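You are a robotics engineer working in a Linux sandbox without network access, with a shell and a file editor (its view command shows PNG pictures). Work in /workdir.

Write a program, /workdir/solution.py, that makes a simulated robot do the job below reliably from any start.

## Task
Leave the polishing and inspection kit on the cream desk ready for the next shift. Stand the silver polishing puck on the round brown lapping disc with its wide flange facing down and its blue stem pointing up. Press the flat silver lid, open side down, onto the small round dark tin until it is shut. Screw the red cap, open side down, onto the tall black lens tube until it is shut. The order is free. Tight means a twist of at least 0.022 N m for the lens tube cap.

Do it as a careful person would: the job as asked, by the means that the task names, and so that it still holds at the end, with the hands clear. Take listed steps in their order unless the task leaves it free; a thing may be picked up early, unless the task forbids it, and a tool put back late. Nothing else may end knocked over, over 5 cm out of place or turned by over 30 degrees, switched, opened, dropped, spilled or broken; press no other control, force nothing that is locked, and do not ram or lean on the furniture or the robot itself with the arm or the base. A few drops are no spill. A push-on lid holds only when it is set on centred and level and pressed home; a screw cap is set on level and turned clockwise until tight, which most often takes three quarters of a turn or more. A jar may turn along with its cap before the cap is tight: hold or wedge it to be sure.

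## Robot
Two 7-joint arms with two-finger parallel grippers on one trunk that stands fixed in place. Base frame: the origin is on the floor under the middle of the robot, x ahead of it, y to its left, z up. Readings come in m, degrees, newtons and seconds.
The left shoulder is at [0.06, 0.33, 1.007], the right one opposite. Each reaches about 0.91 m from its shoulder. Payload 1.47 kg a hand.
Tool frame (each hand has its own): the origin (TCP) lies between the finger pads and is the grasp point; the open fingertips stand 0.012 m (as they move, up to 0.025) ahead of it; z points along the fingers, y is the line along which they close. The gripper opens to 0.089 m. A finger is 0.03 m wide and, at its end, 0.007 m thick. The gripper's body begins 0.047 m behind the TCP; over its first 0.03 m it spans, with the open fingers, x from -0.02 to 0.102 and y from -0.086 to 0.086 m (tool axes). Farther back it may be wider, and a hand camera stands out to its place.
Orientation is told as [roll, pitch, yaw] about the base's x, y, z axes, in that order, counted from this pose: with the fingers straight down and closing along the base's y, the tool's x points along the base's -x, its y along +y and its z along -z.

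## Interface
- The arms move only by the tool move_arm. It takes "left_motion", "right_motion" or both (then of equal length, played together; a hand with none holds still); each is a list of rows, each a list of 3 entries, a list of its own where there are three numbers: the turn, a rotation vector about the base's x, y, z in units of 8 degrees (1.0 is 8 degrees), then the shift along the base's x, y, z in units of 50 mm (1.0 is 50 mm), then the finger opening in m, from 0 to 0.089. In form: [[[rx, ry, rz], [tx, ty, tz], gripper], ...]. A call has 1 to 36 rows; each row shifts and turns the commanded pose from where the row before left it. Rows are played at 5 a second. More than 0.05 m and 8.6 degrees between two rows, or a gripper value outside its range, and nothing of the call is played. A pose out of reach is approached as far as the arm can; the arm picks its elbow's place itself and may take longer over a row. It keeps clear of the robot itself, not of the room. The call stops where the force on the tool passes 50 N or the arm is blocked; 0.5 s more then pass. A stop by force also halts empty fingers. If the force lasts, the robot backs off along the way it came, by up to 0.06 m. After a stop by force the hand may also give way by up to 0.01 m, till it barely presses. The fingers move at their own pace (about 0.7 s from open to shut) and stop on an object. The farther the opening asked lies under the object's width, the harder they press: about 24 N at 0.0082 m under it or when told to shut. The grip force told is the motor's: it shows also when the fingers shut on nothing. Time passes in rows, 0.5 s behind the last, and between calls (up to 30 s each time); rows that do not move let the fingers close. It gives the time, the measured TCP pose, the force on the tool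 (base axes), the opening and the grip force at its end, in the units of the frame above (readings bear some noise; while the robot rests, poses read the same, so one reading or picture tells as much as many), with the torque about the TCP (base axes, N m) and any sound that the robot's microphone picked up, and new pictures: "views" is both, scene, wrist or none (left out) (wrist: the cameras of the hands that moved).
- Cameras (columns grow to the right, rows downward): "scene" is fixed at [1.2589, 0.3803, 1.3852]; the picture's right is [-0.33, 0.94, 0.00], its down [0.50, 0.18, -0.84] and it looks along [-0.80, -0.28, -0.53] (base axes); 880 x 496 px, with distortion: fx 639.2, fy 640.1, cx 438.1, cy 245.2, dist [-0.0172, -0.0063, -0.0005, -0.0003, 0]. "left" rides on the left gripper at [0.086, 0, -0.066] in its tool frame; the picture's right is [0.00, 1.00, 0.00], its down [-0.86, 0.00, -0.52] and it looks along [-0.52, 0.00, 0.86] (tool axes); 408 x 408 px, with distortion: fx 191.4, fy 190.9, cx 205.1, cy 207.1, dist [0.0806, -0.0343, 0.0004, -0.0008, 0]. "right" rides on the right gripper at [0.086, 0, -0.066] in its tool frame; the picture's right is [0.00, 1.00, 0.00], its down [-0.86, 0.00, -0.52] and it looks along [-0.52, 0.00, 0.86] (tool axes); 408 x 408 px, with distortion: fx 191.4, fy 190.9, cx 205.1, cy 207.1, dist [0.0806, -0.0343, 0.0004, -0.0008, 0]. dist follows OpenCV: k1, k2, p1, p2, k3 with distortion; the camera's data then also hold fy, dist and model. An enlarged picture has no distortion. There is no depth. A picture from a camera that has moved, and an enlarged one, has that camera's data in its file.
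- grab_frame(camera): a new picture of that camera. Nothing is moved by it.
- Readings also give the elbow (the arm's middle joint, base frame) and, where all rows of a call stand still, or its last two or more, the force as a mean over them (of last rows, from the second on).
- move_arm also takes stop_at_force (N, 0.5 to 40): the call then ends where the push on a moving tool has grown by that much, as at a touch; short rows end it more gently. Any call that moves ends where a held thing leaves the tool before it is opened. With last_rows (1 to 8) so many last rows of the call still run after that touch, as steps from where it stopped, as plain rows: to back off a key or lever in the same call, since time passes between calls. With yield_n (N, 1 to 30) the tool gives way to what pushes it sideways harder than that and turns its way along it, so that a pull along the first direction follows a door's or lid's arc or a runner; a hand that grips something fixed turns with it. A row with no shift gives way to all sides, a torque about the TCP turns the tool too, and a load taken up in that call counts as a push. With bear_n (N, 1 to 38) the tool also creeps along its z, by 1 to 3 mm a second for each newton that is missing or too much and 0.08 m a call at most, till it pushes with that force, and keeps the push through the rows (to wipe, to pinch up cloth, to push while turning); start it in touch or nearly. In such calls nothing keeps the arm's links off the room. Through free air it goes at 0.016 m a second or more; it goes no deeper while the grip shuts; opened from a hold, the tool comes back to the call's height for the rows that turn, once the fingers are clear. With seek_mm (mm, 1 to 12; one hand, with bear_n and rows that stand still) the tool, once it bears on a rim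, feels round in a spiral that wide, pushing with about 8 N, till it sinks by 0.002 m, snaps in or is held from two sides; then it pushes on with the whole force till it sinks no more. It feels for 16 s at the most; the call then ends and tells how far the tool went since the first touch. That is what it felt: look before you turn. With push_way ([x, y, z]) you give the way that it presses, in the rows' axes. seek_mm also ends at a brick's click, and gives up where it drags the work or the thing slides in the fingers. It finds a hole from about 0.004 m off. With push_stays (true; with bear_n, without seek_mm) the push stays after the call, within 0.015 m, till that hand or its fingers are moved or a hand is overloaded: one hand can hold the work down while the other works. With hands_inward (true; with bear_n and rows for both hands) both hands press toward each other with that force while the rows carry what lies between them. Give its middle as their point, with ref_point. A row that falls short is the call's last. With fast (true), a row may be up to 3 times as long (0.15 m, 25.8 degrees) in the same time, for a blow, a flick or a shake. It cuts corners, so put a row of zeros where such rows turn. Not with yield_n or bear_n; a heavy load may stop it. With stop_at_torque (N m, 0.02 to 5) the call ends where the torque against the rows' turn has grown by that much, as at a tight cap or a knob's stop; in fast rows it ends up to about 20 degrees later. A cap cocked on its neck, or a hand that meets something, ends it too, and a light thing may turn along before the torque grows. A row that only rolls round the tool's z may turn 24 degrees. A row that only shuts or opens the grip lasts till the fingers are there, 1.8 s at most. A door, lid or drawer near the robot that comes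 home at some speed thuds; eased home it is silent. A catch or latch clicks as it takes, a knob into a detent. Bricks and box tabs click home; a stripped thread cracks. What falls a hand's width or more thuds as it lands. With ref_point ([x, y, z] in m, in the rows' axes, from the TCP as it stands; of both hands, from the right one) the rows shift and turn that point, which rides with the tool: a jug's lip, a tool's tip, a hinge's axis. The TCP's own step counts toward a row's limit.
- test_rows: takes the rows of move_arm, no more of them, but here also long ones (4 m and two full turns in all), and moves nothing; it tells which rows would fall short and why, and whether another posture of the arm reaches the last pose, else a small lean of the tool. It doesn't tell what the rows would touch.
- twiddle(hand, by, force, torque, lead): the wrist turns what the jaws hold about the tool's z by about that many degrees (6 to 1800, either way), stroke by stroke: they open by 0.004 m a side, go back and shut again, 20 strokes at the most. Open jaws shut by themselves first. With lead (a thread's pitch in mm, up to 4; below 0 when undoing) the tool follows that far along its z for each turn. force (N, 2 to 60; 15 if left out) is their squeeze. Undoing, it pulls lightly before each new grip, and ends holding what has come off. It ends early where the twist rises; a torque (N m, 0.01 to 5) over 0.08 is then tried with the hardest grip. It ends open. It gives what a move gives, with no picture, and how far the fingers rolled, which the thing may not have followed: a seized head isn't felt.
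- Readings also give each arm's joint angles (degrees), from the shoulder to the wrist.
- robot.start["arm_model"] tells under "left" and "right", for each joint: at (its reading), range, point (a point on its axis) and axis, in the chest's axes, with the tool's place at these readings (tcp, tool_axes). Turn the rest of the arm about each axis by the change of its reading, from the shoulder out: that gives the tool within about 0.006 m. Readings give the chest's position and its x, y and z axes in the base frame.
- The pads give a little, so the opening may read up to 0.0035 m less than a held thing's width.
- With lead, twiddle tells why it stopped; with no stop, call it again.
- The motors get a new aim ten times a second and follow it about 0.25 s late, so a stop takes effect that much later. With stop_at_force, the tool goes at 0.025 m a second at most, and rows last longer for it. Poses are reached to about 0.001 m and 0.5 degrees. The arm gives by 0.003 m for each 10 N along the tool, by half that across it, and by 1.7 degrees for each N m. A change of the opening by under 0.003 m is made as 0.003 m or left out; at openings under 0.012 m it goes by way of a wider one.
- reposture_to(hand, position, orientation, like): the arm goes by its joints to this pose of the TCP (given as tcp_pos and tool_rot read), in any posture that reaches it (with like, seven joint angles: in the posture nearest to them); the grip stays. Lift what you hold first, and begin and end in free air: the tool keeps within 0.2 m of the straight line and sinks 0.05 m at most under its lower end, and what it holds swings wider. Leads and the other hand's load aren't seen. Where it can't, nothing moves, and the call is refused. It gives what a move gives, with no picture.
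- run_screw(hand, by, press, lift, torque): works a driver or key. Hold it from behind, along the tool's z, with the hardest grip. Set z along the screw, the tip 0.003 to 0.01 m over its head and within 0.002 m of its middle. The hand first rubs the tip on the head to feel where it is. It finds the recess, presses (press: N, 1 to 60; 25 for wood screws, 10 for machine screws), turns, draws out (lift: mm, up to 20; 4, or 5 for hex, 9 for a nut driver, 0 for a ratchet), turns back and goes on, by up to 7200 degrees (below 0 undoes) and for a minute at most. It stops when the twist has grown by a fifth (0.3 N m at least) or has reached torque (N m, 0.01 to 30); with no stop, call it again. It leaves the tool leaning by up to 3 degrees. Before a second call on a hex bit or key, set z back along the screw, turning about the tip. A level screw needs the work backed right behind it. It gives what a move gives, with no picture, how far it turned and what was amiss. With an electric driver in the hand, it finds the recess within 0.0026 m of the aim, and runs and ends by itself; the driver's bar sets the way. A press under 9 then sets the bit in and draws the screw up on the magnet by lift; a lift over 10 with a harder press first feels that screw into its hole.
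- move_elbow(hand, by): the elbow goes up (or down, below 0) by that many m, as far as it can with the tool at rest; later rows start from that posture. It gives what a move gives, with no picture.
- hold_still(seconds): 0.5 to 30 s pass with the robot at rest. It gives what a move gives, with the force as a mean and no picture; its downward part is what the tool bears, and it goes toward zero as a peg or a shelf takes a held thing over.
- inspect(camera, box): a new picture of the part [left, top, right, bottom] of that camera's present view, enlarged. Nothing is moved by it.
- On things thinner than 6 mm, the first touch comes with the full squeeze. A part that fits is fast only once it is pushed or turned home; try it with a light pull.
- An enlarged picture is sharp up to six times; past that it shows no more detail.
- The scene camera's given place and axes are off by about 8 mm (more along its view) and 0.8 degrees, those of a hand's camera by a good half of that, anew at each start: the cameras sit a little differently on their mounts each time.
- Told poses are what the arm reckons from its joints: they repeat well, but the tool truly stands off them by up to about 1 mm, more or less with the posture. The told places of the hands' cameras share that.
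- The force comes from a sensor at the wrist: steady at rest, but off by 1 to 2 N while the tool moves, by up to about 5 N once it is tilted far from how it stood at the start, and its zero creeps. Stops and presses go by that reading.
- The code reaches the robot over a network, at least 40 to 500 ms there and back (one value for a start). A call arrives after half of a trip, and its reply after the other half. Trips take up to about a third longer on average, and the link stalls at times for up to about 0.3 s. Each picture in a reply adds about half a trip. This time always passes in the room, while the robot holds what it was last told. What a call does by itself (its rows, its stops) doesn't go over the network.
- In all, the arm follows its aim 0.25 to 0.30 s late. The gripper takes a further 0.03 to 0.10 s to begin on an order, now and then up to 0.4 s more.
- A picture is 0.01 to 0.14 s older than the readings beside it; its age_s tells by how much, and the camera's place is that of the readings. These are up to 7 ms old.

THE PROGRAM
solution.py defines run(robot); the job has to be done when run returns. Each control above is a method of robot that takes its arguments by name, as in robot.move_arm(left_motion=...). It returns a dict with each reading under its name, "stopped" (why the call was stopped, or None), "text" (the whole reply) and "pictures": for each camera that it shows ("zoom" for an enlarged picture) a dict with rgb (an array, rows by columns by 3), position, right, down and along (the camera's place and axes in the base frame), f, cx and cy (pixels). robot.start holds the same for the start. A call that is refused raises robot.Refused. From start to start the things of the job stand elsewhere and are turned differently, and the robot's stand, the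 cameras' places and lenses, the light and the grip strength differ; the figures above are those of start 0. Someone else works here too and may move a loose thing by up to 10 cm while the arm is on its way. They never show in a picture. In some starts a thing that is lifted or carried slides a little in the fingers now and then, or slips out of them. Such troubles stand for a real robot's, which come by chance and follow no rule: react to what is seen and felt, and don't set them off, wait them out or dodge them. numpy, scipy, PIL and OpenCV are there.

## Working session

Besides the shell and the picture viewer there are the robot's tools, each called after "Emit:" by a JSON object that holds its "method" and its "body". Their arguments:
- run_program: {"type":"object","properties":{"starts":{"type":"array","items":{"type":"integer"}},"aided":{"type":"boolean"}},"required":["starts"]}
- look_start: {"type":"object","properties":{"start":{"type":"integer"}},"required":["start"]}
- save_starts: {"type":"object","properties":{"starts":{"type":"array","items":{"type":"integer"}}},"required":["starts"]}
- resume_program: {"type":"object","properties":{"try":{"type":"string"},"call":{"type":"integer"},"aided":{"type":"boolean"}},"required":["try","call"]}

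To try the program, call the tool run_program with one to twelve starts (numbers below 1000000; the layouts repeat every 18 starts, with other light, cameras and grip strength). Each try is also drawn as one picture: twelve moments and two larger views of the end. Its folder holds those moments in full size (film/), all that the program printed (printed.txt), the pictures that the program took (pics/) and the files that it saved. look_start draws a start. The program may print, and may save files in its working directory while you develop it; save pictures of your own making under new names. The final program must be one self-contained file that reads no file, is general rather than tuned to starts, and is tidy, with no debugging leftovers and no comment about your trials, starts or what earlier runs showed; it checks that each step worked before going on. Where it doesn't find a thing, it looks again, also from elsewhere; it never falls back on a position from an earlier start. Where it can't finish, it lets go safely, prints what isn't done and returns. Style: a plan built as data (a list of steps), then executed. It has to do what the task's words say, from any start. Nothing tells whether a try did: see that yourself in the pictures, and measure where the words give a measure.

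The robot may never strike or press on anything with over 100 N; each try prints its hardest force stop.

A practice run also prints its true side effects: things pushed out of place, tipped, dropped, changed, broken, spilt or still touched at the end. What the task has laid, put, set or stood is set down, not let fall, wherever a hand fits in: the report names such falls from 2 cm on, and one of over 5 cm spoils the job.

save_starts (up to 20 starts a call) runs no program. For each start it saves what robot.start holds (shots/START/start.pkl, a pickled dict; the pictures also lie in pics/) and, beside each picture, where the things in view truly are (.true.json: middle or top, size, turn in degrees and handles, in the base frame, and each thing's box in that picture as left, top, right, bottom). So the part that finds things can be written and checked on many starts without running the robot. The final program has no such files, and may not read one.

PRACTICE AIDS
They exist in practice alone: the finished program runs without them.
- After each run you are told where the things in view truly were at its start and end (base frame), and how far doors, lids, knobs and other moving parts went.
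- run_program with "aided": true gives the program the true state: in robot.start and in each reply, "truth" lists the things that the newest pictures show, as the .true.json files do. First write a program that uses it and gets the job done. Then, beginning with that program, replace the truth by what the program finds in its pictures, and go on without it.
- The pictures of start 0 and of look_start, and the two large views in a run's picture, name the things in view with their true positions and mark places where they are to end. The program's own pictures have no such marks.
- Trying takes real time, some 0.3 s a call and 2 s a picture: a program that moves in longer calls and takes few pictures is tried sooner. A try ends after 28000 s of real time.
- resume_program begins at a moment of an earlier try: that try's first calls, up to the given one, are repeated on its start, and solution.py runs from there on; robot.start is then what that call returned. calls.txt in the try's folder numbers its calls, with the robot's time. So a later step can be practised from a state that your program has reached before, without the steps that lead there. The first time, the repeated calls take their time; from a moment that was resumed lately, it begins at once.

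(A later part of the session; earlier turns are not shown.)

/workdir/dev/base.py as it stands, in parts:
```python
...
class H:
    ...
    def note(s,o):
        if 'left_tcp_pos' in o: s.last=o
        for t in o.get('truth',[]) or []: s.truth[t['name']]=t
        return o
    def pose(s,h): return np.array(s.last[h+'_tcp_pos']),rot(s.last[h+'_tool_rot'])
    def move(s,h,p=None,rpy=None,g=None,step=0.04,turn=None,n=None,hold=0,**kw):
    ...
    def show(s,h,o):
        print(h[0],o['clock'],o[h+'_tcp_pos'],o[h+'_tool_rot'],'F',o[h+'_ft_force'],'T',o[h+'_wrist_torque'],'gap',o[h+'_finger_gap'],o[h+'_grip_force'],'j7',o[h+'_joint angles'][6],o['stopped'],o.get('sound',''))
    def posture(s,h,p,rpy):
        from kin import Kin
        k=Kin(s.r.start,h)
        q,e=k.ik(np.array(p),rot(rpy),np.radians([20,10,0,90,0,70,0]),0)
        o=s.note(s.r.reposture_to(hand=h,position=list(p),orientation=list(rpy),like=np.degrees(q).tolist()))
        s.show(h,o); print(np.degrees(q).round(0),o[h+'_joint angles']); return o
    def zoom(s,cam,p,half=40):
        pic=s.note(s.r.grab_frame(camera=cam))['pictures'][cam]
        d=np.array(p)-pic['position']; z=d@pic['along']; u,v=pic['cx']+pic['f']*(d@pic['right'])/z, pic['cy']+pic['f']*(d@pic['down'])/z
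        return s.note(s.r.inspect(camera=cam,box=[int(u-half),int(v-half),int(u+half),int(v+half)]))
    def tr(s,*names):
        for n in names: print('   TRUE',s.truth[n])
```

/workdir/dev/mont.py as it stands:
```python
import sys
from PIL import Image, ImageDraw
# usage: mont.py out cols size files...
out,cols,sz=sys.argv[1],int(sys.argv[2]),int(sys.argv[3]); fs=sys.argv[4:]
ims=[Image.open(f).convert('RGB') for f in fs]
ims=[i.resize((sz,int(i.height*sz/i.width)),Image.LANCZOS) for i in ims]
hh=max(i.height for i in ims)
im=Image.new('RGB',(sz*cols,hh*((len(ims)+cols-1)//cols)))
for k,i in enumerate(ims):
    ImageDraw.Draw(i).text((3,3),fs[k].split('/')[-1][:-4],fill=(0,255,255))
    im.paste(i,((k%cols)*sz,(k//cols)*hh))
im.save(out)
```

```bash
cd /workdir; sed -e "s/'size': \[[^]]*\], //; s/TRUE {'name': //; s/'centre': //; s/'foot_top_z': //" runs/004_start0/printed.txt | grep -v "^\['right" | cut -c1-260 | head -75; ls runs/004_start0/pics | grep zoom.png
```

```text
r 5.7 [0.5502, -0.3003, 0.9999] [0.0, 0.1, 89.9] F [-0.3, 0.1, 0.3] T [-0.01, -0.04, 0.0] gap 0.0888 0.0 j7 93.0 None 
[  4.   3.  -0. 108.  -0.  69.  94.] [18.6, 3.1, -15.5, 108.0, 0.8, 69.0, 93.0]
r 6.9 [0.5146, -0.35, 0.8999] [0.0, 0.0, 89.9] F [0.3, -0.1, -0.2] T [0.01, 0.05, 0.01] gap 0.0548 0.0 j7 86.9 None 
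r 8.4 [0.5162, -0.3492, 0.8051] [0.0, 0.0, 90.0] F [-0.1, 0.0, 0.6] T [0.0, -0.02, 0.0] gap 0.0548 0.4 j7 83.2 stopped in row 5 (right hand): the force on the tool passed its limit at 50 N (the readings are from after the stop); the commanded pose is now the m
r 9.4 [0.5151, -0.3503, 0.7784] [0.0, 0.1, 90.0] F [-0.4, 0.1, 0.7] T [-0.01, -0.05, 0.0] gap 0.0548 0.1 j7 81.5 None 
r 11.1 [0.5146, -0.3506, 0.7787] [-0.1, 0.0, 90.0] F [-0.1, -0.1, 0.3] T [0.02, -0.01, 0.0] gap 0.0348 23.9 j7 81.5 None 
r 12.4 [0.5146, -0.3496, 0.8895] [-0.1, 0.1, 89.9] F [0.1, 0.2, 0.2] T [-0.02, 0.01, 0.0] gap 0.0348 24.1 j7 86.8 None 
r 14.0 [0.5994, -0.3516, 0.8902] [-0.1, 0.0, 90.0] F [0.5, 0.0, 0.0] T [0.0, 0.06, 0.0] gap 0.0348 23.6 j7 83.4 None 
r 15.2 [0.5991, -0.3525, 0.885] [-0.1, 0.0, 90.0] F [0.2, 0.1, 0.2] T [0.0, 0.02, 0.0] gap 0.0348 23.8 j7 83.2 None 
   'lens tube cap', [0.599, -0.352, 0.863], 'yaw': -90.0, 'tilt': 0, [0.856, 0.869]}
r 17.0 [0.5995, -0.3525, 0.8811] [0.0, 0.1, 90.0] F [-0.2, 0.0, 0.7] T [0.0, 0.0, 0.0] gap 0.0348 24.1 j7 83.1 stopped in row 5 (right hand): the force on the tool changed by as much as was asked; the commanded pose now lies on the row's line, as far along as 
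clock: 17.0
left_tcp_pos: [0.4007, 0.5407, 1.0552]
left_tool_rot: [0.0, 0.0, 0.0]
left_ft_force: [-0.7, 0.2, -0.2]
left_wrist_torque: [-0.03, -0.11, 0.01]
left_finger_gap: 0.0888
left_grip_force: 0.0
left_joint angles: [-36.1, -15.3, 3.8, 118.3, 1.0, 77.0, 147.3]
left_elbow: [0.04, 0.3109, 1.3031]
right_tcp_pos: [0.5995, -0.3525, 0.8811]
right_tool_rot: [0.0, 0.1, 90.0]
right_ft_force: [-0.2, 0.0, 0.7]
right_wrist_torque: [0.0, 0.0, 0.0]
right_finger_gap: 0.0348
right_grip_force: 24.1
right_joint angles: [12.7, 19.1, -16.6, 107.9, 6.6, 53.9, 83.1]
right_elbow: [0.203, -0.313, 1.2668]
right joints allow a turn about the tool's z of: [120.0, -270.0]
chest position: [-0.0001, -0.0001, 1.0071]
chest axes: [[1.0, 0.0, 0.0], [0.0, 1.0, 0.0], [0.0, 0.0, 1.0]]
stops so far: 1, the hardest at 50 N
stopped in row 5 (right hand): the force on the tool changed by as much as was asked; the commanded pose now lies on the row's line, as far along as the tool got
   'lens tube cap', [0.6, -0.352, 0.858], 'yaw': -90.0, 'tilt': 0, [0.852, 0.864]}
   'extra long lens tube', [0.6, -0.352, 0.8], 'yaw': -142.0, 'tilt': 0, [0.75, 0.85]}
r 18.9 [0.6, -0.3525, 0.8809] [-0.2, -0.1, 60.0] F [-1.0, -0.3, 7.8] T [0.02, 0.19, 0.01] gap 0.0348 23.8 j7 111.8 None 
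['chest position: [-0.0003, 0.0, 1.0071]', 'chest axes: [[1.0, 0.0, 0.0002], [0.0, 1.0, -0.0001], [-0.0002, 0.0001, 1.0]]', 'stops so far: 1, the hardest at 50 N']
   'lens tube cap', [0.6, -0.352, 0.858], 'yaw': -120.0, 'tilt': 0, [0.852, 0.864]}
   'extra long lens tube', [0.6, -0.352, 0.8], 'yaw': -144.0, 'tilt': 0, [0.75, 0.85]}
r 20.8 [0.6003, -0.3524, 0.8806] [-0.1, -0.1, 30.2] F [-0.7, -0.3, 7.9] T [0.04, 0.04, 0.0] gap 0.0348 23.7 j7 140.4 None 
['chest position: [-0.0003, 0.0, 1.0071]', 'chest axes: [[1.0, 0.0, 0.0002], [0.0, 1.0, -0.0001], [-0.0002, 0.0001, 1.0]]', 'stops so far: 1, the hardest at 50 N']
   'lens tube cap', [0.601, -0.352, 0.858], 'yaw': -150.0, 'tilt': 0, [0.852, 0.864]}
   'extra long lens tube', [0.601, -0.352, 0.8], 'yaw': -144.0, 'tilt': 0, [0.75, 0.85]}
r 22.7 [0.6006, -0.3529, 0.8805] [0.2, -0.2, 0.0] F [-0.8, 0.3, 7.9] T [-0.05, 0.08, 0.0] gap 0.0348 23.7 j7 168.6 None 
['chest position: [-0.0003, 0.0, 1.0071]', 'chest axes: [[1.0, 0.0, 0.0002], [0.0, 1.0, -0.0001], [-0.0002, 0.0001, 1.0]]', 'stops so far: 1, the hardest at 50 N']
   'lens tube cap', [0.601, -0.353, 0.858], 'yaw': -180.0, 'tilt': 0, [0.852, 0.864]}
   'extra long lens tube', [0.601, -0.352, 0.8], 'yaw': -144.0, 'tilt': 0, [0.75, 0.85]}
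r 24.6 [0.5995, -0.3527, 0.8804] [0.3, -0.2, -30.2] F [0.5, 0.5, 4.3] T [-0.01, 0.0, 0.0] gap 0.0348 23.9 j7 176.6 None 
['chest position: [-0.0002, 0.0, 1.0071]', 'chest axes: [[1.0, 0.0, 0.0001], [0.0, 1.0, -0.0001], [-0.0001, 0.0001, 1.0]]', 'stops so far: 1, the hardest at 50 N']
   'lens tube cap', [0.6, -0.353, 0.858], 'yaw': 150.0, 'tilt': 0, [0.852, 0.864]}
   'extra long lens tube', [0.6, -0.352, 0.8], 'yaw': -144.0, 'tilt': 0, [0.75, 0.85]}
r 25.6 [0.5995, -0.3529, 0.8803] [0.1, -0.2, -41.3] F [-0.5, 0.2, 6.9] T [-0.07, 0.05, 0.0] gap 0.0348 23.6 j7 176.6 None 
['chest position: [-0.0002, 0.0, 1.0071]', 'chest axes: [[1.0, 0.0001, 0.0002], [-0.0001, 1.0, -0.0001], [-0.0002, 0.0001, 1.0]]', 'stops so far: 1, the hardest at 50 N']
   'lens tube cap', [0.6, -0.353, 0.858], 'yaw': 139.0, 'tilt': 1, [0.852, 0.864]}
   'extra long lens tube', [0.6, -0.353, 0.8], 'yaw': -150.0, 'tilt': 0, [0.75, 0.85]}
r 26.5 [0.5995, -0.3525, 0.8802] [0.2, -0.2, -41.3] F [-0.2, 0.8, 6.4] T [0.0, 0.02, 0.0] gap 0.0348 24.2 j7 175.0 None 
['chest position: [-0.0002, 0.0, 1.0071]', 'chest axes: [[1.0, 0.0, 0.0001], [0.0, 1.0, -0.0001], [-0.0001, 0.0001, 1.0]]', 'stops so far: 1, the hardest at 50 N']
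   'lens tube cap', [0.6, -0.352, 0.858], 'yaw': 139.0, 'tilt': 1, [0.852, 0.864]}
   'extra long lens tube', [0.6, -0.352, 0.8], 'yaw': -150.0, 'tilt': 1, [0.75, 0.85]}
r 27.4 [0.5996, -0.3526, 0.8802] [0.2, -0.2, -41.3] F [-0.1, 0.8, 6.4] T [-0.01, 0.05, 0.0] gap 0.0348 24.0 j7 175.0 None 
['chest position: [-0.0002, 0.0, 1.0071]', 'chest axes: [[1.0, 0.0, 0.0001], [0.0, 1.0, -0.0001], [-0.0001, 0.0001, 1.0]]', 'stops so far: 1, the hardest at 50 N']
   'lens tube cap', [0.6, -0.353, 0.858], 'yaw': 139.0, 'tilt': 1, [0.852, 0.864]}
   'extra long lens tube', [0.6, -0.352, 0.8], 'yaw': -150.0, 'tilt': 1, [0.75, 0.85]}
r 28.3 [0.5996, -0.3526, 0.8802] [0.2, -0.2, -41.3] F [-0.1, 0.8, 6.3] T [-0.03, 0.04, 0.0] gap 0.0348 23.9 j7 175.0 None 
['chest position: [-0.0002, 0.0, 1.0071]', 'chest axes: [[1.0, 0.0, 0.0001], [0.0, 1.0, -0.0001], [-0.0001, 0.0001, 1.0]]', 'stops so far: 1, the hardest at 50 N']
   'lens tube cap', [0.6, -0.353, 0.858], 'yaw': 139.0, 'tilt': 1, [0.852, 0.864]}
   'extra long lens tube', [0.6, -0.352, 0.8], 'yaw': -150.0, 'tilt': 0, [0.75, 0.85]}
r 30.1 [0.5995, -0.3526, 0.8802] [0.2, -0.2, -41.3] F [0.1, 0.1, 0.1] T [-0.01, 0.02, 0.0] gap 0.0548 0.1 j7 175.0 None 
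r 36.8 [0.5991, -0.3527, 0.8765] [0.0, 0.0, -161.6] F [0.4, -0.2, 0.3] T [0.03, 0.06, 0.0] gap 0.0548 0.0 j7 -64.1 None 
r 38.5 [0.599, -0.3522, 0.8761] [0.0, 0.0, -161.5] F [0.0, -0.1, 0.0] T [-0.02, -0.01, 0.0] gap 0.0348 23.6 j7 -64.1 None 
r 40.3 [0.5994, -0.3522, 0.876] [0.0, 0.3, 168.6] F [-0.9, 1.2, 8.0] T [0.07, 0.11, 0.0] gap 0.0348 24.0 j7 -34.2 None 
   'lens tube cap', [0.6, -0.352, 0.858], 'yaw': 109.0, 'tilt': 0, [0.852, 0.864]}
   'extra long lens tube', [0.6, -0.352, 0.8], 'yaw': -151.0, 'tilt': 0, [0.75, 0.85]}
r 42.2 [0.5999, -0.352, 0.8758] [0.1, 0.3, 138.3] F [-0.9, 1.2, 7.5] T [-0.01, 0.05, 0.0] gap 0.0348 23.8 j7 -3.7 None 
   'lens tube cap', [0.601, -0.353, 0.858], 'yaw': 78.0, 'tilt': 1, [0.851, 0.864]}
009_zoom.png
014_zoom.png
018_zoom.png
038_zoom.png
065_zoom.png
```

```bash
cd /workdir; P=runs/004_start0/pics; python dev/mont.py /tmp/m.png 5 330 $P/009_zoom.png $P/014_zoom.png $P/018_zoom.png $P/038_zoom.png $P/065_zoom.png; tail -22 runs/004_start0/calls.txt | tr '\n' ';'
```

```text
35 36.8 s move_arm;36 38.5 s move_arm;37 40.3 s move_arm;38 40.4 s grab_frame;39 42.2 s move_arm;40 42.3 s grab_frame;41 44.1 s move_arm;42 44.1 s grab_frame;43 46.0 s move_arm;44 46.0 s grab_frame;45 47.8 s move_arm;46 47.9 s grab_frame;47 49.7 s move_arm;48 49.7 s grab_frame;49 51.6 s move_arm;50 51.6 s grab_frame;51 53.0 s move_arm;52 53.1 s grab_frame;53 54.7 s move_arm;54 55.7 s move_arm;55 55.7 s grab_frame;56 55.8 s inspect;
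```

View /tmp/m.png

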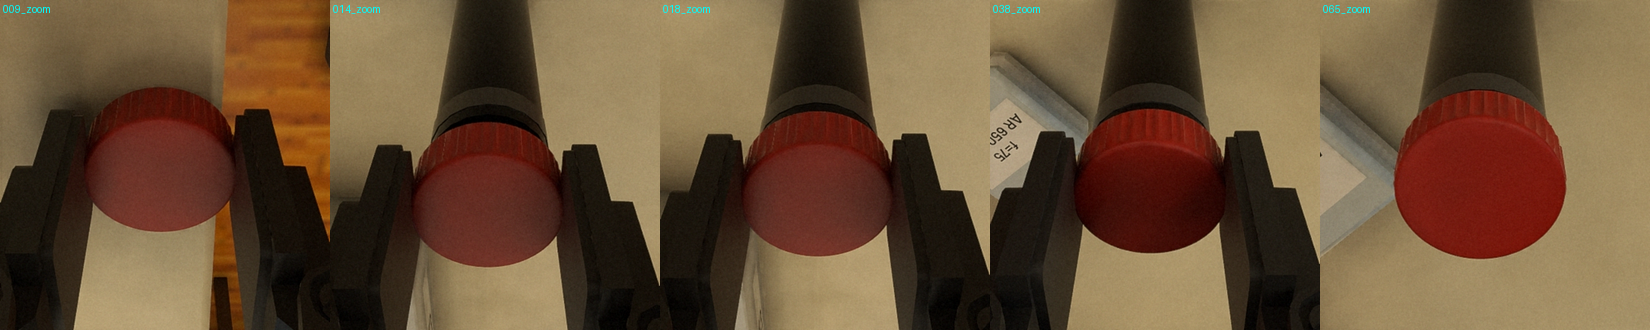

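```bash
cd /workdir; sed -i "s/def tr(s,\*names):/def tr(s,*names):\n        print('   TRUE',[(n.split()[-1],s.truth[n]['centre'],s.truth[n]['yaw'],s.truth[n]['tilt'],s.truth[n]['foot_top_z']) for n in names])\n    def tr_old(s,*names):/" dev/base.py
sed -i "s/o\['stopped'\],o.get('sound','')/(o['stopped'] or '')[:90],[l for l in o['text'].split('\\\\n') if 'sound' in l or 'heard' in l or 'click' in l]/" dev/base.py
cat > solution.py <<'E'
import sys; sys.path.insert(0,'/workdir/dev')
from base import *
def run(robot):
    h=H(robot)
    a='right'
    h.move(a,turn=270)
    h.move(a,g=0.0)
    for f,n in((8,5),(15,4),(25,4),(35,4)):
      for i in range(n):
        o=h.move(a,turn=-12,bear_n=f,hold=0,n=4)
        h.note(robot.grab_frame(camera=a)); h.tr('lens tube cap','extra long lens tube')
    print(o['text'])
    h.move(a,g=0.055)
    p,_=h.pose(a)
    h.move(a,p+[0,0,0.05])
    h.note(robot.grab_frame(camera=a)); h.tr('lens tube cap','extra long lens tube')
E
```

```text
(no output)
```

Emit:
{"method": "resume_program", "body": {"try": "004_start0", "call": 53, "aided": true}}

```text
start 0: the program ran to its end; ended at 91 s after 39 calls; force stops 1, the hardest at 50 N; side effects: none; picture: runs/005_start0/film.png
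truly, at the start (base frame, m): polishing puck middle [0.727, 0.172, 0.771], turned 160.0 degrees; lapping disc middle [0.556, 0.165, 0.752], turned 98.0 degrees; gel tin middle [0.657, 0.057, 0.758], turned -41.0 degrees; extra long lens tube middle [0.599, -0.352, 0.8], turned -142.0 degrees; lens tube cap middle [0.515, -0.35, 0.756], turned -90.0 degrees; gel tin lid middle [0.525, -0.17, 0.752], turned -90.0 degrees; lens case middle [0.6, -0.441, 0.761], turned -90.0 degrees; mounted lens middle [0.6, 0.503, 0.756], turned -90.0 degrees; stereo microscope power button middle [0.633, 0.433, 0.778], slid to -0.0 (shut 0.0, open 0.002); parts box middle [0.617, -0.562, 0.8], turned -96.0 degrees; spare lamp supply current dial middle [0.444, 0.863, 0.848], turned to 0.0 degrees (shut 0.0, open 180.0); parts box middle [0.705, -0.15, 0.775], turned -90.0 degrees; microscope head middle [0.762, 0.363, 1.02], slid to 0.0238 (shut 0.0, open 0.024); microscope zoom knob middle [0.786, 0.41, 1.01], turned to 0.0 degrees (shut 0.0, open 120.0); spare amplifier middle [0.62, 0.89, 1.03], turned -108.0 degrees
truly, at the end (base frame, m): polishing puck middle [0.727, 0.172, 0.771], turned 160.0 degrees; lapping disc middle [0.556, 0.165, 0.752], turned 98.0 degrees; gel tin middle [0.657, 0.057, 0.758], turned -41.0 degrees; extra long lens tube middle [0.603, -0.355, 0.8], turned 25.0 degrees; lens tube cap middle [0.603, -0.355, 0.856], turned 77.0 degrees; lens case middle [0.6, -0.441, 0.761], turned -90.0 degrees; parts box middle [0.617, -0.562, 0.8], turned -96.0 degrees; gel tin lid middle [0.525, -0.17, 0.752], turned -90.0 degrees; parts box middle [0.705, -0.15, 0.775], turned -90.0 degrees; hex driver middle [0.868, -0.426, 0.761], turned -95.0 degrees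; tied patch cord middle [0.863, -0.214, 0.755], turned -90.0 degrees; mounted lens middle [0.6, 0.503, 0.756], turned -90.0 degrees; stereo microscope power button middle [0.633, 0.433, 0.778], slid to -0.0 (shut 0.0, open 0.002); spare lamp supply current dial middle [0.444, 0.863, 0.848], turned to 0.0 degrees (shut 0.0, open 180.0); microscope head middle [0.762, 0.363, 1.02], slid to 0.0238 (shut 0.0, open 0.024); microscope zoom knob middle [0.786, 0.41, 1.01], turned to 0.0 degrees (shut 0.0, open 120.0)
truly, parts that move: stereo microscope power button slides from 0 (shut) to 2 (open) mm: -0 at the start, -0 to -0 on the way, -0 at the end; spare lamp supply current dial turns from 0 (shut) to 180 (open) degrees: 0 at the start, 0 to 0 on the way, 0 at the end; microscope head slides from 0 (shut) to 24 (open) mm: 23.8 at the start, 23.8 to 23.8 on the way, 23.8 at the end; microscope zoom knob turns from 0 (shut) to 120 (open) degrees: 0 at the start, 0 to 0 on the way, 0 at the end
cap', [0.603, -0.354, 0.856], 117.0, 0, [0.85, 0.862]), ('tube', [0.603, -0.354, 0.8], 65.0, 0, [0.75, 0.85])]
r 82.3 [0.6025, -0.3546, 0.8643] [-0.7, -0.1, 73.1] F [-1.7, -0.1, 23.1] T [0.0, 0.13, 0.15] gap 0.0348 23.7 j7 64.0  []
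   TRUE [('cap', [0.603, -0.354, 0.856], 107.0, 0, [0.85, 0.862]), ('tube', [0.603, -0.354, 0.8], 55.0, 0, [0.75, 0.85])]
r 83.8 [0.6027, -0.3543, 0.8529] [-1.0, -0.3, 60.9] F [-0.3, -0.2, 24.2] T [0.03, 0.09, 0.08] gap 0.034 23.3 j7 75.7  []
   TRUE [('cap', [0.603, -0.354, 0.856], 106.0, 0, [0.85, 0.862]), ('tube', [0.603, -0.354, 0.8], 54.0, 0, [0.75, 0.85])]
r 85.3 [0.6028, -0.3541, 0.8359] [-0.8, -0.4, 48.7] F [1.9, -1.1, 16.6] T [0.01, 0.01, 0.03] gap 0.0348 22.8 j7 87.5  []
   TRUE [('cap', [0.603, -0.354, 0.856], 104.0, 0, [0.85, 0.862]), ('tube', [0.603, -0.354, 0.8], 52.0, 0, [0.75, 0.85])]
r 86.7 [0.6028, -0.3533, 0.8237] [-0.4, -0.3, 37.0] F [-0.7, 1.0, 21.2] T [0.02, 0.11, 0.08] gap 0.0292 24.1 j7 99.0  []
   TRUE [('cap', [0.602, -0.354, 0.856], 90.0, 0, [0.85, 0.862]), ('tube', [0.602, -0.354, 0.8], 37.0, 0, [0.75, 0.85])]
r 88.2 [0.6034, -0.3546, 0.8203] [-0.3, -0.8, 24.9] F [-2.8, 1.2, 33.3] T [0.09, 0.29, 0.11] gap 0.0297 24.0 j7 110.8  []
   TRUE [('cap', [0.603, -0.355, 0.856], 77.0, 0, [0.85, 0.862]), ('tube', [0.603, -0.355, 0.8], 25.0, 0, [0.75, 0.85])]
clock: 88.2
left_tcp_pos: [0.4, 0.5409, 1.0553]
left_tool_rot: [0.0, -0.1, 0.0]
left_ft_force: [0.2, 0.3, -0.1]
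left_wrist_torque: [-0.04, 0.02, 0.01]
left_finger_gap: 0.0888
left_grip_force: 0.0
left_joint angles: [-36.1, -15.3, 3.8, 118.3, 1.0, 77.0, 147.3]
left_elbow: [0.04, 0.3109, 1.3031]
right_tcp_pos: [0.6034, -0.3546, 0.8203]
right_tool_rot: [-0.3, -0.8, 24.9]
right_ft_force: [-2.8, 1.2, 33.3]
right_wrist_torque: [0.09, 0.29, 0.11]
right_finger_gap: 0.0297
right_grip_force: 24.0
right_joint angles: [59.0, 72.6, -86.3, 105.0, 74.6, 81.6, 110.8]
right_elbow: [0.249, -0.116, 1.0911]
right joints allow a turn about the tool's z of: [60.0, -360.0]
chest position: [-0.0007, 0.0004, 1.0071]
chest axes: [[1.0, 0.0, 0.0007], [0.0, 1.0, -0.0004], [-0.0007, 0.0004, 1.0]]
stops so far: 1, the hardest at 50 N
r 90.1 [0.6034, -0.3548, 0.8206] [-0.3, -0.8, 24.8] F [0.3, 0.1, 0.1] T [-0.01, 0.05, 0.0] gap 0.0551 0.1 j7 110.9  []
r 91.2 [0.5986, -0.3521, 0.8478] [0.3, 0.0, 24.7] F [0.2, 0.2, -0.1] T [-0.02, 0.04, 0.01] gap 0.0551 0.0 j7 112.0  []
   TRUE [('cap', [0.603, -0.355, 0.856], 77.0, 0, [0.85, 0.862]), ('tube', [0.603, -0.355, 0.8], 25.0, 0, [0.75, 0.85])]
```

```bash
cd /workdir; head -28 runs/005_start0/printed.txt | cut -c1-170
```

```text
r 62.1 [0.5992, -0.3522, 0.8696] [-0.1, -0.1, -131.0] F [0.0, 0.5, 0.2] T [-0.08, 0.0, 0.0] gap 0.0543 0.1 j7 -88.8  []
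r 63.2 [0.5994, -0.3522, 0.8699] [-0.1, -0.1, -131.3] F [0.4, 0.2, 0.5] T [-0.04, 0.07, 0.0] gap 0.0348 23.9 j7 -88.5  []
r 64.6 [0.5997, -0.3527, 0.8697] [-0.2, 0.0, -143.3] F [-0.7, 0.5, 8.4] T [0.16, 0.21, 0.04] gap 0.0348 23.6 j7 -76.9  []
   TRUE [('cap', [0.6, -0.353, 0.856], -113.0, 0, [0.85, 0.862]), ('tube', [0.6, -0.353, 0.8], -165.0, 0, [0.75, 0.85])]
r 66.1 [0.5995, -0.3527, 0.8697] [-0.2, 0.1, -155.1] F [-1.7, 0.8, 7.7] T [0.03, 0.19, 0.04] gap 0.0348 23.3 j7 -65.4  []
   TRUE [('cap', [0.599, -0.353, 0.856], -125.0, 0, [0.85, 0.862]), ('tube', [0.599, -0.353, 0.8], -177.0, 0, [0.75, 0.85])]
r 67.6 [0.5996, -0.3527, 0.8697] [-0.2, 0.2, -167.1] F [-0.2, 0.0, 6.4] T [0.02, 0.15, 0.02] gap 0.0348 24.0 j7 -53.7  []
   TRUE [('cap', [0.599, -0.353, 0.856], -137.0, 0, [0.85, 0.862]), ('tube', [0.599, -0.353, 0.8], 171.0, 0, [0.75, 0.85])]
r 69.0 [0.6, -0.3522, 0.8698] [-0.2, 0.3, -179.0] F [-1.7, 1.5, 8.8] T [0.06, 0.15, 0.0] gap 0.0348 23.5 j7 -42.0  []
   TRUE [('cap', [0.6, -0.352, 0.856], -149.0, 0, [0.85, 0.862]), ('tube', [0.6, -0.352, 0.8], 159.0, 0, [0.75, 0.85])]
r 70.5 [0.6003, -0.3523, 0.8698] [-0.1, 0.2, 168.9] F [-0.7, 1.0, 8.7] T [0.04, 0.0, 0.02] gap 0.0348 24.2 j7 -30.0  []
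   TRUE [('cap', [0.6, -0.352, 0.856], -161.0, 0, [0.85, 0.862]), ('tube', [0.6, -0.352, 0.8], 147.0, 0, [0.75, 0.85])]
r 72.0 [0.601, -0.352, 0.8698] [-0.1, 0.3, 157.0] F [-1.9, 1.4, 14.1] T [0.1, 0.11, 0.04] gap 0.0348 24.4 j7 -18.4  []
   TRUE [('cap', [0.601, -0.352, 0.856], -173.0, 0, [0.85, 0.862]), ('tube', [0.601, -0.352, 0.8], 135.0, 0, [0.75, 0.85])]
r 73.5 [0.6013, -0.3525, 0.8698] [-0.2, 0.4, 144.7] F [-0.6, 1.1, 13.9] T [-0.01, 0.03, 0.02] gap 0.0348 23.5 j7 -6.4  []
   TRUE [('cap', [0.601, -0.352, 0.856], 175.0, 0, [0.85, 0.862]), ('tube', [0.601, -0.352, 0.8], 123.0, 0, [0.75, 0.85])]
r 74.9 [0.6015, -0.3532, 0.8698] [-0.2, 0.5, 133.0] F [0.9, 0.0, 15.4] T [-0.1, 0.06, 0.08] gap 0.0348 23.9 j7 5.1  []
   TRUE [('cap', [0.602, -0.353, 0.856], 163.0, 0, [0.85, 0.862]), ('tube', [0.602, -0.353, 0.8], 111.0, 0, [0.75, 0.85])]
r 76.4 [0.6017, -0.354, 0.8697] [-0.2, 0.5, 121.0] F [0.6, -0.4, 15.3] T [-0.08, 0.11, 0.08] gap 0.0348 24.0 j7 16.9  []
   TRUE [('cap', [0.602, -0.354, 0.856], 151.0, 0, [0.85, 0.862]), ('tube', [0.602, -0.354, 0.8], 99.0, 0, [0.75, 0.85])]
r 77.9 [0.6029, -0.3536, 0.8694] [-0.8, 0.5, 108.9] F [-0.3, 1.4, 24.0] T [0.0, 0.11, 0.12] gap 0.0348 24.0 j7 28.7  []
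   TRUE [('cap', [0.603, -0.353, 0.856], 139.0, 0, [0.85, 0.862]), ('tube', [0.603, -0.353, 0.8], 87.0, 0, [0.75, 0.85])]
r 79.4 [0.603, -0.3544, 0.8684] [-0.7, 0.4, 97.0] F [0.2, -0.3, 23.3] T [-0.05, 0.06, 0.14] gap 0.0348 23.6 j7 40.6  []
   TRUE [('cap', [0.603, -0.354, 0.856], 128.0, 0, [0.85, 0.862]), ('tube', [0.603, -0.354, 0.8], 76.0, 0, [0.75, 0.85])]
r 80.8 [0.6023, -0.3547, 0.8665] [-0.9, 0.3, 84.9] F [-1.4, -1.0, 23.9] T [-0.01, 0.14, 0.1] gap 0.0348 23.9 j7 52.3  []
   TRUE [('cap', [0.603, -0.354, 0.856], 117.0, 0, [0.85, 0.862]), ('tube', [0.603, -0.354, 0.8], 65.0, 0, [0.75, 0.85])]
r 82.3 [0.6025, -0.3546, 0.8643] [-0.7, -0.1, 73.1] F [-1.7, -0.1, 23.1] T [0.0, 0.13, 0.15] gap 0.0348 23.7 j7 64.0  []
   TRUE [('cap', [0.603, -0.354, 0.856], 107.0, 0, [0.85, 0.862]), ('tube', [0.603, -0.354, 0.8], 55.0, 0, [0.75, 0.85])]
```

```bash
cd /workdir; python - <<'E'
import re
s=open('dev/base.py').read()
s=s.replace("[l for l in o['text'].split('\\n') if 'sound' in l or 'heard' in l or 'click' in l]","[l[:150] for l in o['text'].split('\\n') if not l.startswith(('left','right','chest','clock','stop'))]")
open('dev/base.py','w').write(s)
E
cat > solution.py <<'E'
import sys; sys.path.insert(0,'/workdir/dev')
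from base import *
def run(robot):
    h=H(robot)
    T=h.truth
    lid=np.array(T['gel tin lid']['centre']); tin=np.array(T['gel tin']['centre'])
    a='right'
    h.posture(a,[0.52,-0.2,1.0],[0,0,180])
    h.move(a,[lid[0],lid[1],0.85],g=0.06,hold=2)
    h.zoom(a,lid,50)
    h.move(a,[lid[0],lid[1],0.785],hold=2)
    h.move(a,[lid[0],lid[1],0.765],step=0.002,stop_at_force=3)
    h.move(a,[lid[0],lid[1],0.775],hold=2)
    h.zoom(a,lid,70)
    h.move(a,g=0.0); h.zoom(a,lid,70); h.tr('gel tin lid')
    h.move(a,[lid[0],lid[1],0.86]); h.zoom(a,[lid[0],lid[1],0.84],70);h.tr('gel tin lid')
    h.move(a,[tin[0],tin[1],0.86],hold=2);h.move(a,[tin[0],tin[1],0.80],hold=2);h.move(a,[tin[0],tin[1],0.797],hold=2)
    h.zoom(a,tin,70); h.tr('gel tin lid','gel tin')
    o=h.move(a,[tin[0],tin[1],0.78],step=0.002,stop_at_force=2)
    h.zoom(a,tin,70); h.tr('gel tin lid','gel tin')
    for f in (4,8,12):
        h.move(a,bear_n=f,n=5); h.note(robot.grab_frame(camera=a));h.tr('gel tin lid','gel tin')
    h.move(a,g=0.06)
    p,_=h.pose(a)
    h.move(a,p+[0,0,0.04]);h.move(a,[tin[0],tin[1],0.81],g=0,hold=2);h.move(a,[tin[0],tin[1],0.80],hold=2)
    h.zoom(a,tin,70); h.tr('gel tin lid','gel tin')
    o=h.move(a,[tin[0],tin[1],0.78],step=0.002,stop_at_force=2)
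    for f in (4,8,12,16,20,25,30,38):
        h.move(a,bear_n=f,n=5); h.note(robot.grab_frame(camera=a));h.tr('gel tin lid','gel tin')
    h.move(a,p+[0,0,0.06],g=0.06,hold=2)
    h.zoom(a,tin,50); h.tr('gel tin lid','gel tin')
E
```

```text
(no output)
```

Emit:
{"method": "run_program", "body": {"starts": [0], "aided": true}}

```text
start 0: the program ran to its end; ended at 49 s after 55 calls; force stops 0; side effects: none; picture: runs/006_start0/film.png
truly, at the start (base frame, m): polishing puck middle [0.727, 0.172, 0.771], turned 160.0 degrees; lapping disc middle [0.556, 0.165, 0.752], turned 98.0 degrees; gel tin middle [0.657, 0.057, 0.758], turned -41.0 degrees; extra long lens tube middle [0.599, -0.352, 0.8], turned -142.0 degrees; lens tube cap middle [0.515, -0.35, 0.756], turned -90.0 degrees; gel tin lid middle [0.525, -0.17, 0.752], turned -90.0 degrees; lens case middle [0.6, -0.441, 0.761], turned -90.0 degrees; mounted lens middle [0.6, 0.503, 0.756], turned -90.0 degrees; stereo microscope power button middle [0.633, 0.433, 0.778], slid to -0.0 (shut 0.0, open 0.002); parts box middle [0.617, -0.562, 0.8], turned -96.0 degrees; spare lamp supply current dial middle [0.444, 0.863, 0.848], turned to 0.0 degrees (shut 0.0, open 180.0); parts box middle [0.705, -0.15, 0.775], turned -90.0 degrees; microscope head middle [0.762, 0.363, 1.02], slid to 0.0238 (shut 0.0, open 0.024); microscope zoom knob middle [0.786, 0.41, 1.01], turned to 0.0 degrees (shut 0.0, open 120.0); spare amplifier middle [0.62, 0.89, 1.03], turned -108.0 degrees
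truly, at the end (base frame, m): polishing puck middle [0.727, 0.172, 0.771], turned 160.0 degrees; lapping disc middle [0.556, 0.165, 0.752], turned 98.0 degrees; gel tin middle [0.709, 0.062, 0.758], turned -38.0 degrees; extra long lens tube middle [0.599, -0.352, 0.8], turned -142.0 degrees; gel tin lid middle [0.574, -0.086, 0.752], turned -90.0 degrees; parts box middle [0.705, -0.15, 0.775], turned -90.0 degrees; tied patch cord middle [0.863, -0.014, 0.755], turned -95.0 degrees; stereo microscope middle [0.766, 0.363, 0.916], turned -90.0 degrees; tied patch cord middle [0.863, -0.214, 0.755], turned -90.0 degrees; microscope focus knob middle [0.866, 0.325, 0.9], turned to 297.5 degrees (shut 0.0, open 300.0); mounted lens middle [0.6, 0.503, 0.756], turned -90.0 degrees; stereo microscope power button middle [0.633, 0.433, 0.778], slid to -0.0 (shut 0.0, open 0.002); spare lamp supply current dial middle [0.444, 0.863, 0.848], turned to 0.0 degrees (shut 0.0, open 180.0); microscope head middle [0.762, 0.363, 1.02], slid to 0.0238 (shut 0.0, open 0.024); microscope zoom knob middle [0.786, 0.41, 1.01], turned to 0.0 degrees (shut 0.0, open 120.0); spare amplifier middle [0.62, 0.89, 1.03], turned -108.0 degrees
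truly, parts that move: stereo microscope power button slides from 0 (shut) to 2 (open) mm: -0 at the start, -0 to -0 on the way, -0 at the end; spare lamp supply current dial turns from 0 (shut) to 180 (open) degrees: 0 at the start, 0 to 0 on the way, 0 at the end; microscope head slides from 0 (shut) to 24 (open) mm: 23.8 at the start, 23.8 to 23.8 on the way, 23.8 at the end; microscope zoom knob turns from 0 (shut) to 120 (open) degrees: 0 at the start, 0 to 0 on the way, 0 at the end; microscope focus knob turns from 0 (shut) to 300 (open) degrees: 297.5 at the start, 297.5 to 297.5 on the way, 297.5 at the end
2] [0.2, -0.1, 179.9] F [0.0, 0.1, 0.4] T [-0.01, 0.0, 0.0] gap 0.0 18.1 j7 32.2  []
   TRUE [('lid', [0.574, -0.086, 0.752], -90.0, 0, [0.75, 0.755]), ('tin', [0.709, 0.062, 0.758], -38.0, 0, [0.75, 0.766])]
r 34.0 [0.6569, 0.0572, 0.7806] [0.1, 0.0, 179.9] F [0.1, 0.0, 0.1] T [0.0, 0.01, 0.0] gap 0.0 17.6 j7 32.2  []
r 35.6 [0.6573, 0.0575, 0.7742] [0.0, 0.0, 179.9] F [-0.2, -0.2, 4.1] T [-0.03, 0.12, 0.0] gap 0.0 17.4 j7 32.2  []
   TRUE [('lid', [0.574, -0.086, 0.752], -90.0, 0, [0.75, 0.755]), ('tin', [0.709, 0.062, 0.758], -38.0, 0, [0.75, 0.766])]
r 37.3 [0.6573, 0.0575, 0.7742] [0.0, 0.1, 179.9] F [-1.1, -1.3, 7.7] T [-0.07, 0.21, 0.01] gap 0.0 17.6 j7 32.2  []
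   TRUE [('lid', [0.574, -0.086, 0.752], -90.0, 0, [0.75, 0.755]), ('tin', [0.709, 0.062, 0.758], -38.0, 0, [0.75, 0.766])]
r 39.0 [0.6573, 0.0575, 0.7741] [0.0, 0.1, 179.9] F [-4.5, -3.4, 13.0] T [-0.12, 0.27, 0.02] gap 0.0 17.8 j7 32.2  []
   TRUE [('lid', [0.574, -0.086, 0.752], -90.0, 0, [0.75, 0.755]), ('tin', [0.709, 0.062, 0.758], -38.0, 0, [0.75, 0.766])]
r 40.7 [0.6573, 0.0575, 0.7741] [0.0, 0.1, 179.9] F [-6.2, -4.6, 15.9] T [-0.14, 0.31, 0.02] gap 0.0 17.5 j7 32.2  []
   TRUE [('lid', [0.574, -0.086, 0.752], -90.0, 0, [0.75, 0.755]), ('tin', [0.709, 0.062, 0.758], -38.0, 0, [0.75, 0.766])]
r 42.3 [0.6573, 0.0575, 0.7741] [0.0, 0.1, 179.9] F [-8.3, -6.1, 19.9] T [-0.19, 0.43, 0.03] gap 0.0 17.6 j7 32.2  []
   TRUE [('lid', [0.574, -0.086, 0.752], -90.0, 0, [0.75, 0.755]), ('tin', [0.709, 0.062, 0.758], -38.0, 0, [0.75, 0.766])]
r 44.0 [0.6574, 0.0576, 0.7741] [0.0, 0.1, 180.0] F [-11.3, -8.1, 25.2] T [-0.23, 0.51, 0.06] gap 0.0 17.6 j7 32.1  []
   TRUE [('lid', [0.574, -0.086, 0.752], -90.0, 0, [0.75, 0.755]), ('tin', [0.709, 0.062, 0.758], -38.0, 0, [0.75, 0.766])]
r 45.7 [0.6578, 0.0578, 0.7741] [0.0, 0.1, -180.0] F [-13.6, -9.7, 30.6] T [-0.28, 0.61, 0.06] gap 0.0 17.8 j7 32.1  []
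   TRUE [('lid', [0.574, -0.086, 0.752], -90.0, 0, [0.75, 0.755]), ('tin', [0.709, 0.062, 0.758], -38.0, 0, [0.75, 0.766])]
r 47.3 [0.6585, 0.0582, 0.7741] [-0.2, 0.1, -180.0] F [-16.8, -11.1, 38.6] T [-0.31, 0.77, 0.07] gap 0.0 17.7 j7 32.0  []
   TRUE [('lid', [0.574, -0.086, 0.752], -90.0, 0, [0.75, 0.755]), ('tin', [0.709, 0.062, 0.758], -38.0, 0, [0.75, 0.766])]
r 48.8 [0.6554, 0.057, 0.8037] [0.0, -0.2, 179.9] F [0.0, -0.1, 0.2] T [0.01, 0.0, 0.0] gap 0.0599 0.0 j7 32.2  []
   TRUE [('lid', [0.574, -0.086, 0.752], -90.0, 0, [0.75, 0.755]), ('tin', [0.709, 0.062, 0.758], -38.0, 0, [0.75, 0.766])]
```

```bash
cd /workdir; R=$(ls -d runs/* | tail -1); cut -c1-220 $R/printed.txt | head -42;  python dev/mont.py /tmp/m.png 4 400 $R/pics/*zoom.png
```

```text
r 4.2 [0.5198, -0.1997, 1.0002] [0.3, 0.1, 179.9] F [-0.1, -0.3, 0.3] T [0.04, -0.03, 0.01] gap 0.0888 0.0 j7 16.1  []
[ 16.   1.  -0. 111.  -0.  69.  16.] [26.8, 0.5, -10.9, 110.9, -0.2, 68.6, 16.1]
r 6.0 [0.5251, -0.1703, 0.85] [0.0, 0.1, -180.0] F [0.2, 0.1, 0.4] T [-0.01, 0.03, 0.01] gap 0.0599 0.1 j7 17.0  []
r 7.6 [0.5251, -0.1703, 0.7849] [0.0, 0.1, -180.0] F [0.0, 0.1, -0.1] T [-0.01, 0.0, 0.0] gap 0.0599 0.1 j7 15.8  []
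r 9.9 [0.5252, -0.1705, 0.7712] [0.0, 0.1, -180.0] F [0.2, 0.1, 0.4] T [-0.01, 0.01, 0.01] gap 0.0599 0.1 j7 15.5 stopped in row 9 (right hand): the force on the tool changed by as much as was asked; the  []
r 11.1 [0.5249, -0.1703, 0.7745] [0.0, 0.1, -180.0] F [0.2, -0.2, 0.2] T [0.04, 0.02, 0.0] gap 0.0599 0.1 j7 15.6  []
r 12.8 [0.5249, -0.1702, 0.7745] [0.0, 0.1, -180.0] F [0.1, -0.2, 0.2] T [0.03, 0.01, 0.0] gap 0.0408 24.0 j7 15.6  []
   TRUE [('lid', [0.525, -0.17, 0.753], -90.0, 0, [0.75, 0.755])]
r 14.1 [0.5241, -0.1703, 0.8599] [0.0, 0.0, -180.0] F [0.1, 0.3, -0.5] T [-0.04, 0.02, 0.0] gap 0.0408 24.0 j7 17.4  []
   TRUE [('lid', [0.525, -0.17, 0.838], -90.0, 0, [0.836, 0.841])]
r 15.8 [0.6066, -0.0302, 0.8608] [0.2, -0.1, 180.0] F [0.5, 0.0, -0.1] T [0.02, 0.06, 0.0] gap 0.0 19.6 j7 27.3 stopped in row 5 (right hand): the held thing left the tool; the commanded pose is now the ['heard: thud']
r 17.4 [0.657, 0.057, 0.8003] [0.1, -0.1, 180.0] F [0.1, 0.1, 0.3] T [-0.01, 0.0, 0.0] gap 0.0 19.4 j7 32.1  []
r 18.6 [0.657, 0.0569, 0.7966] [0.1, -0.1, 180.0] F [0.0, 0.0, -0.1] T [0.0, 0.0, 0.0] gap 0.0 19.0 j7 32.1  []
   TRUE [('lid', [0.574, -0.086, 0.752], -90.0, 0, [0.75, 0.755]), ('tin', [0.709, 0.062, 0.758], -38.0, 0, [0.75, 0.766])]
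r 21.1 [0.6567, 0.0567, 0.7804] [0.1, -0.1, 180.0] F [0.2, 0.3, 0.2] T [-0.03, 0.02, 0.0] gap 0.0 19.3 j7 32.1  []
   TRUE [('lid', [0.574, -0.086, 0.752], -90.0, 0, [0.75, 0.755]), ('tin', [0.709, 0.062, 0.758], -38.0, 0, [0.75, 0.766])]
r 22.9 [0.6569, 0.0571, 0.7742] [0.1, 0.0, 180.0] F [-1.6, -1.1, 4.5] T [-0.05, 0.08, 0.01] gap 0.0 19.1 j7 32.0  []
   TRUE [('lid', [0.574, -0.086, 0.752], -90.0, 0, [0.75, 0.755]), ('tin', [0.709, 0.062, 0.758], -38.0, 0, [0.75, 0.766])]
r 24.6 [0.6572, 0.0573, 0.7741] [0.0, 0.0, -180.0] F [-1.6, -1.4, 7.8] T [-0.08, 0.15, 0.02] gap 0.0 19.6 j7 32.0  []
   TRUE [('lid', [0.574, -0.086, 0.752], -90.0, 0, [0.75, 0.755]), ('tin', [0.709, 0.062, 0.758], -38.0, 0, [0.75, 0.766])]
r 26.2 [0.6572, 0.0573, 0.7741] [0.0, 0.0, -180.0] F [-4.0, -3.0, 11.7] T [-0.11, 0.23, 0.01] gap 0.0 19.6 j7 32.0  []
   TRUE [('lid', [0.574, -0.086, 0.752], -90.0, 0, [0.75, 0.755]), ('tin', [0.709, 0.062, 0.758], -38.0, 0, [0.75, 0.766])]
r 27.9 [0.6574, 0.0577, 0.7737] [0.2, -0.1, 179.9] F [0.1, 0.2, 0.3] T [-0.02, 0.01, 0.0] gap 0.0597 0.1 j7 32.2  []
r 28.9 [0.6572, 0.0562, 0.8045] [0.2, -0.1, 179.9] F [0.0, 0.0, 0.1] T [0.0, -0.01, 0.0] gap 0.0597 0.1 j7 32.2  []
r 30.1 [0.6569, 0.0573, 0.8106] [0.1, 0.0, 179.9] F [0.3, -0.2, 0.2] T [0.04, 0.04, -0.01] gap 0.0 17.9 j7 32.3  []
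r 31.3 [0.6569, 0.057, 0.7992] [0.2, -0.1, 179.9] F [0.0, 0.1, 0.4] T [-0.01, 0.0, 0.0] gap 0.0 18.1 j7 32.2  []
   TRUE [('lid', [0.574, -0.086, 0.752], -90.0, 0, [0.75, 0.755]), ('tin', [0.709, 0.062, 0.758], -38.0, 0, [0.75, 0.766])]
r 34.0 [0.6569, 0.0572, 0.7806] [0.1, 0.0, 179.9] F [0.1, 0.0, 0.1] T [0.0, 0.01, 0.0] gap 0.0 17.6 j7 32.2  []
r 35.6 [0.6573, 0.0575, 0.7742] [0.0, 0.0, 179.9] F [-0.2, -0.2, 4.1] T [-0.03, 0.12, 0.0] gap 0.0 17.4 j7 32.2  []
   TRUE [('lid', [0.574, -0.086, 0.752], -90.0, 0, [0.75, 0.755]), ('tin', [0.709, 0.062, 0.758], -38.0, 0, [0.75, 0.766])]
r 37.3 [0.6573, 0.0575, 0.7742] [0.0, 0.1, 179.9] F [-1.1, -1.3, 7.7] T [-0.07, 0.21, 0.01] gap 0.0 17.6 j7 32.2  []
   TRUE [('lid', [0.574, -0.086, 0.752], -90.0, 0, [0.75, 0.755]), ('tin', [0.709, 0.062, 0.758], -38.0, 0, [0.75, 0.766])]
r 39.0 [0.6573, 0.0575, 0.7741] [0.0, 0.1, 179.9] F [-4.5, -3.4, 13.0] T [-0.12, 0.27, 0.02] gap 0.0 17.8 j7 32.2  []
   TRUE [('lid', [0.574, -0.086, 0.752], -90.0, 0, [0.75, 0.755]), ('tin', [0.709, 0.062, 0.758], -38.0, 0, [0.75, 0.766])]
r 40.7 [0.6573, 0.0575, 0.7741] [0.0, 0.1, 179.9] F [-6.2, -4.6, 15.9] T [-0.14, 0.31, 0.02] gap 0.0 17.5 j7 32.2  []
   TRUE [('lid', [0.574, -0.086, 0.752], -90.0, 0, [0.75, 0.755]), ('tin', [0.709, 0.062, 0.758], -38.0, 0, [0.75, 0.766])]
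r 42.3 [0.6573, 0.0575, 0.7741] [0.0, 0.1, 179.9] F [-8.3, -6.1, 19.9] T [-0.19, 0.43, 0.03] gap 0.0 17.6 j7 32.2  []
   TRUE [('lid', [0.574, -0.086, 0.752], -90.0, 0, [0.75, 0.755]), ('tin', [0.709, 0.062, 0.758], -38.0, 0, [0.75, 0.766])]
r 44.0 [0.6574, 0.0576, 0.7741] [0.0, 0.1, 180.0] F [-11.3, -8.1, 25.2] T [-0.23, 0.51, 0.06] gap 0.0 17.6 j7 32.1  []
   TRUE [('lid', [0.574, -0.086, 0.752], -90.0, 0, [0.75, 0.755]), ('tin', [0.709, 0.062, 0.758], -38.0, 0, [0.75, 0.766])]
r 45.7 [0.6578, 0.0578, 0.7741] [0.0, 0.1, -180.0] F [-13.6, -9.7, 30.6] T [-0.28, 0.61, 0.06] gap 0.0 17.8 j7 32.1  []
   TRUE [('lid', [0.574, -0.086, 0.752], -90.0, 0, [0.75, 0.755]), ('tin', [0.709, 0.062, 0.758], -38.0, 0, [0.75, 0.766])]
```

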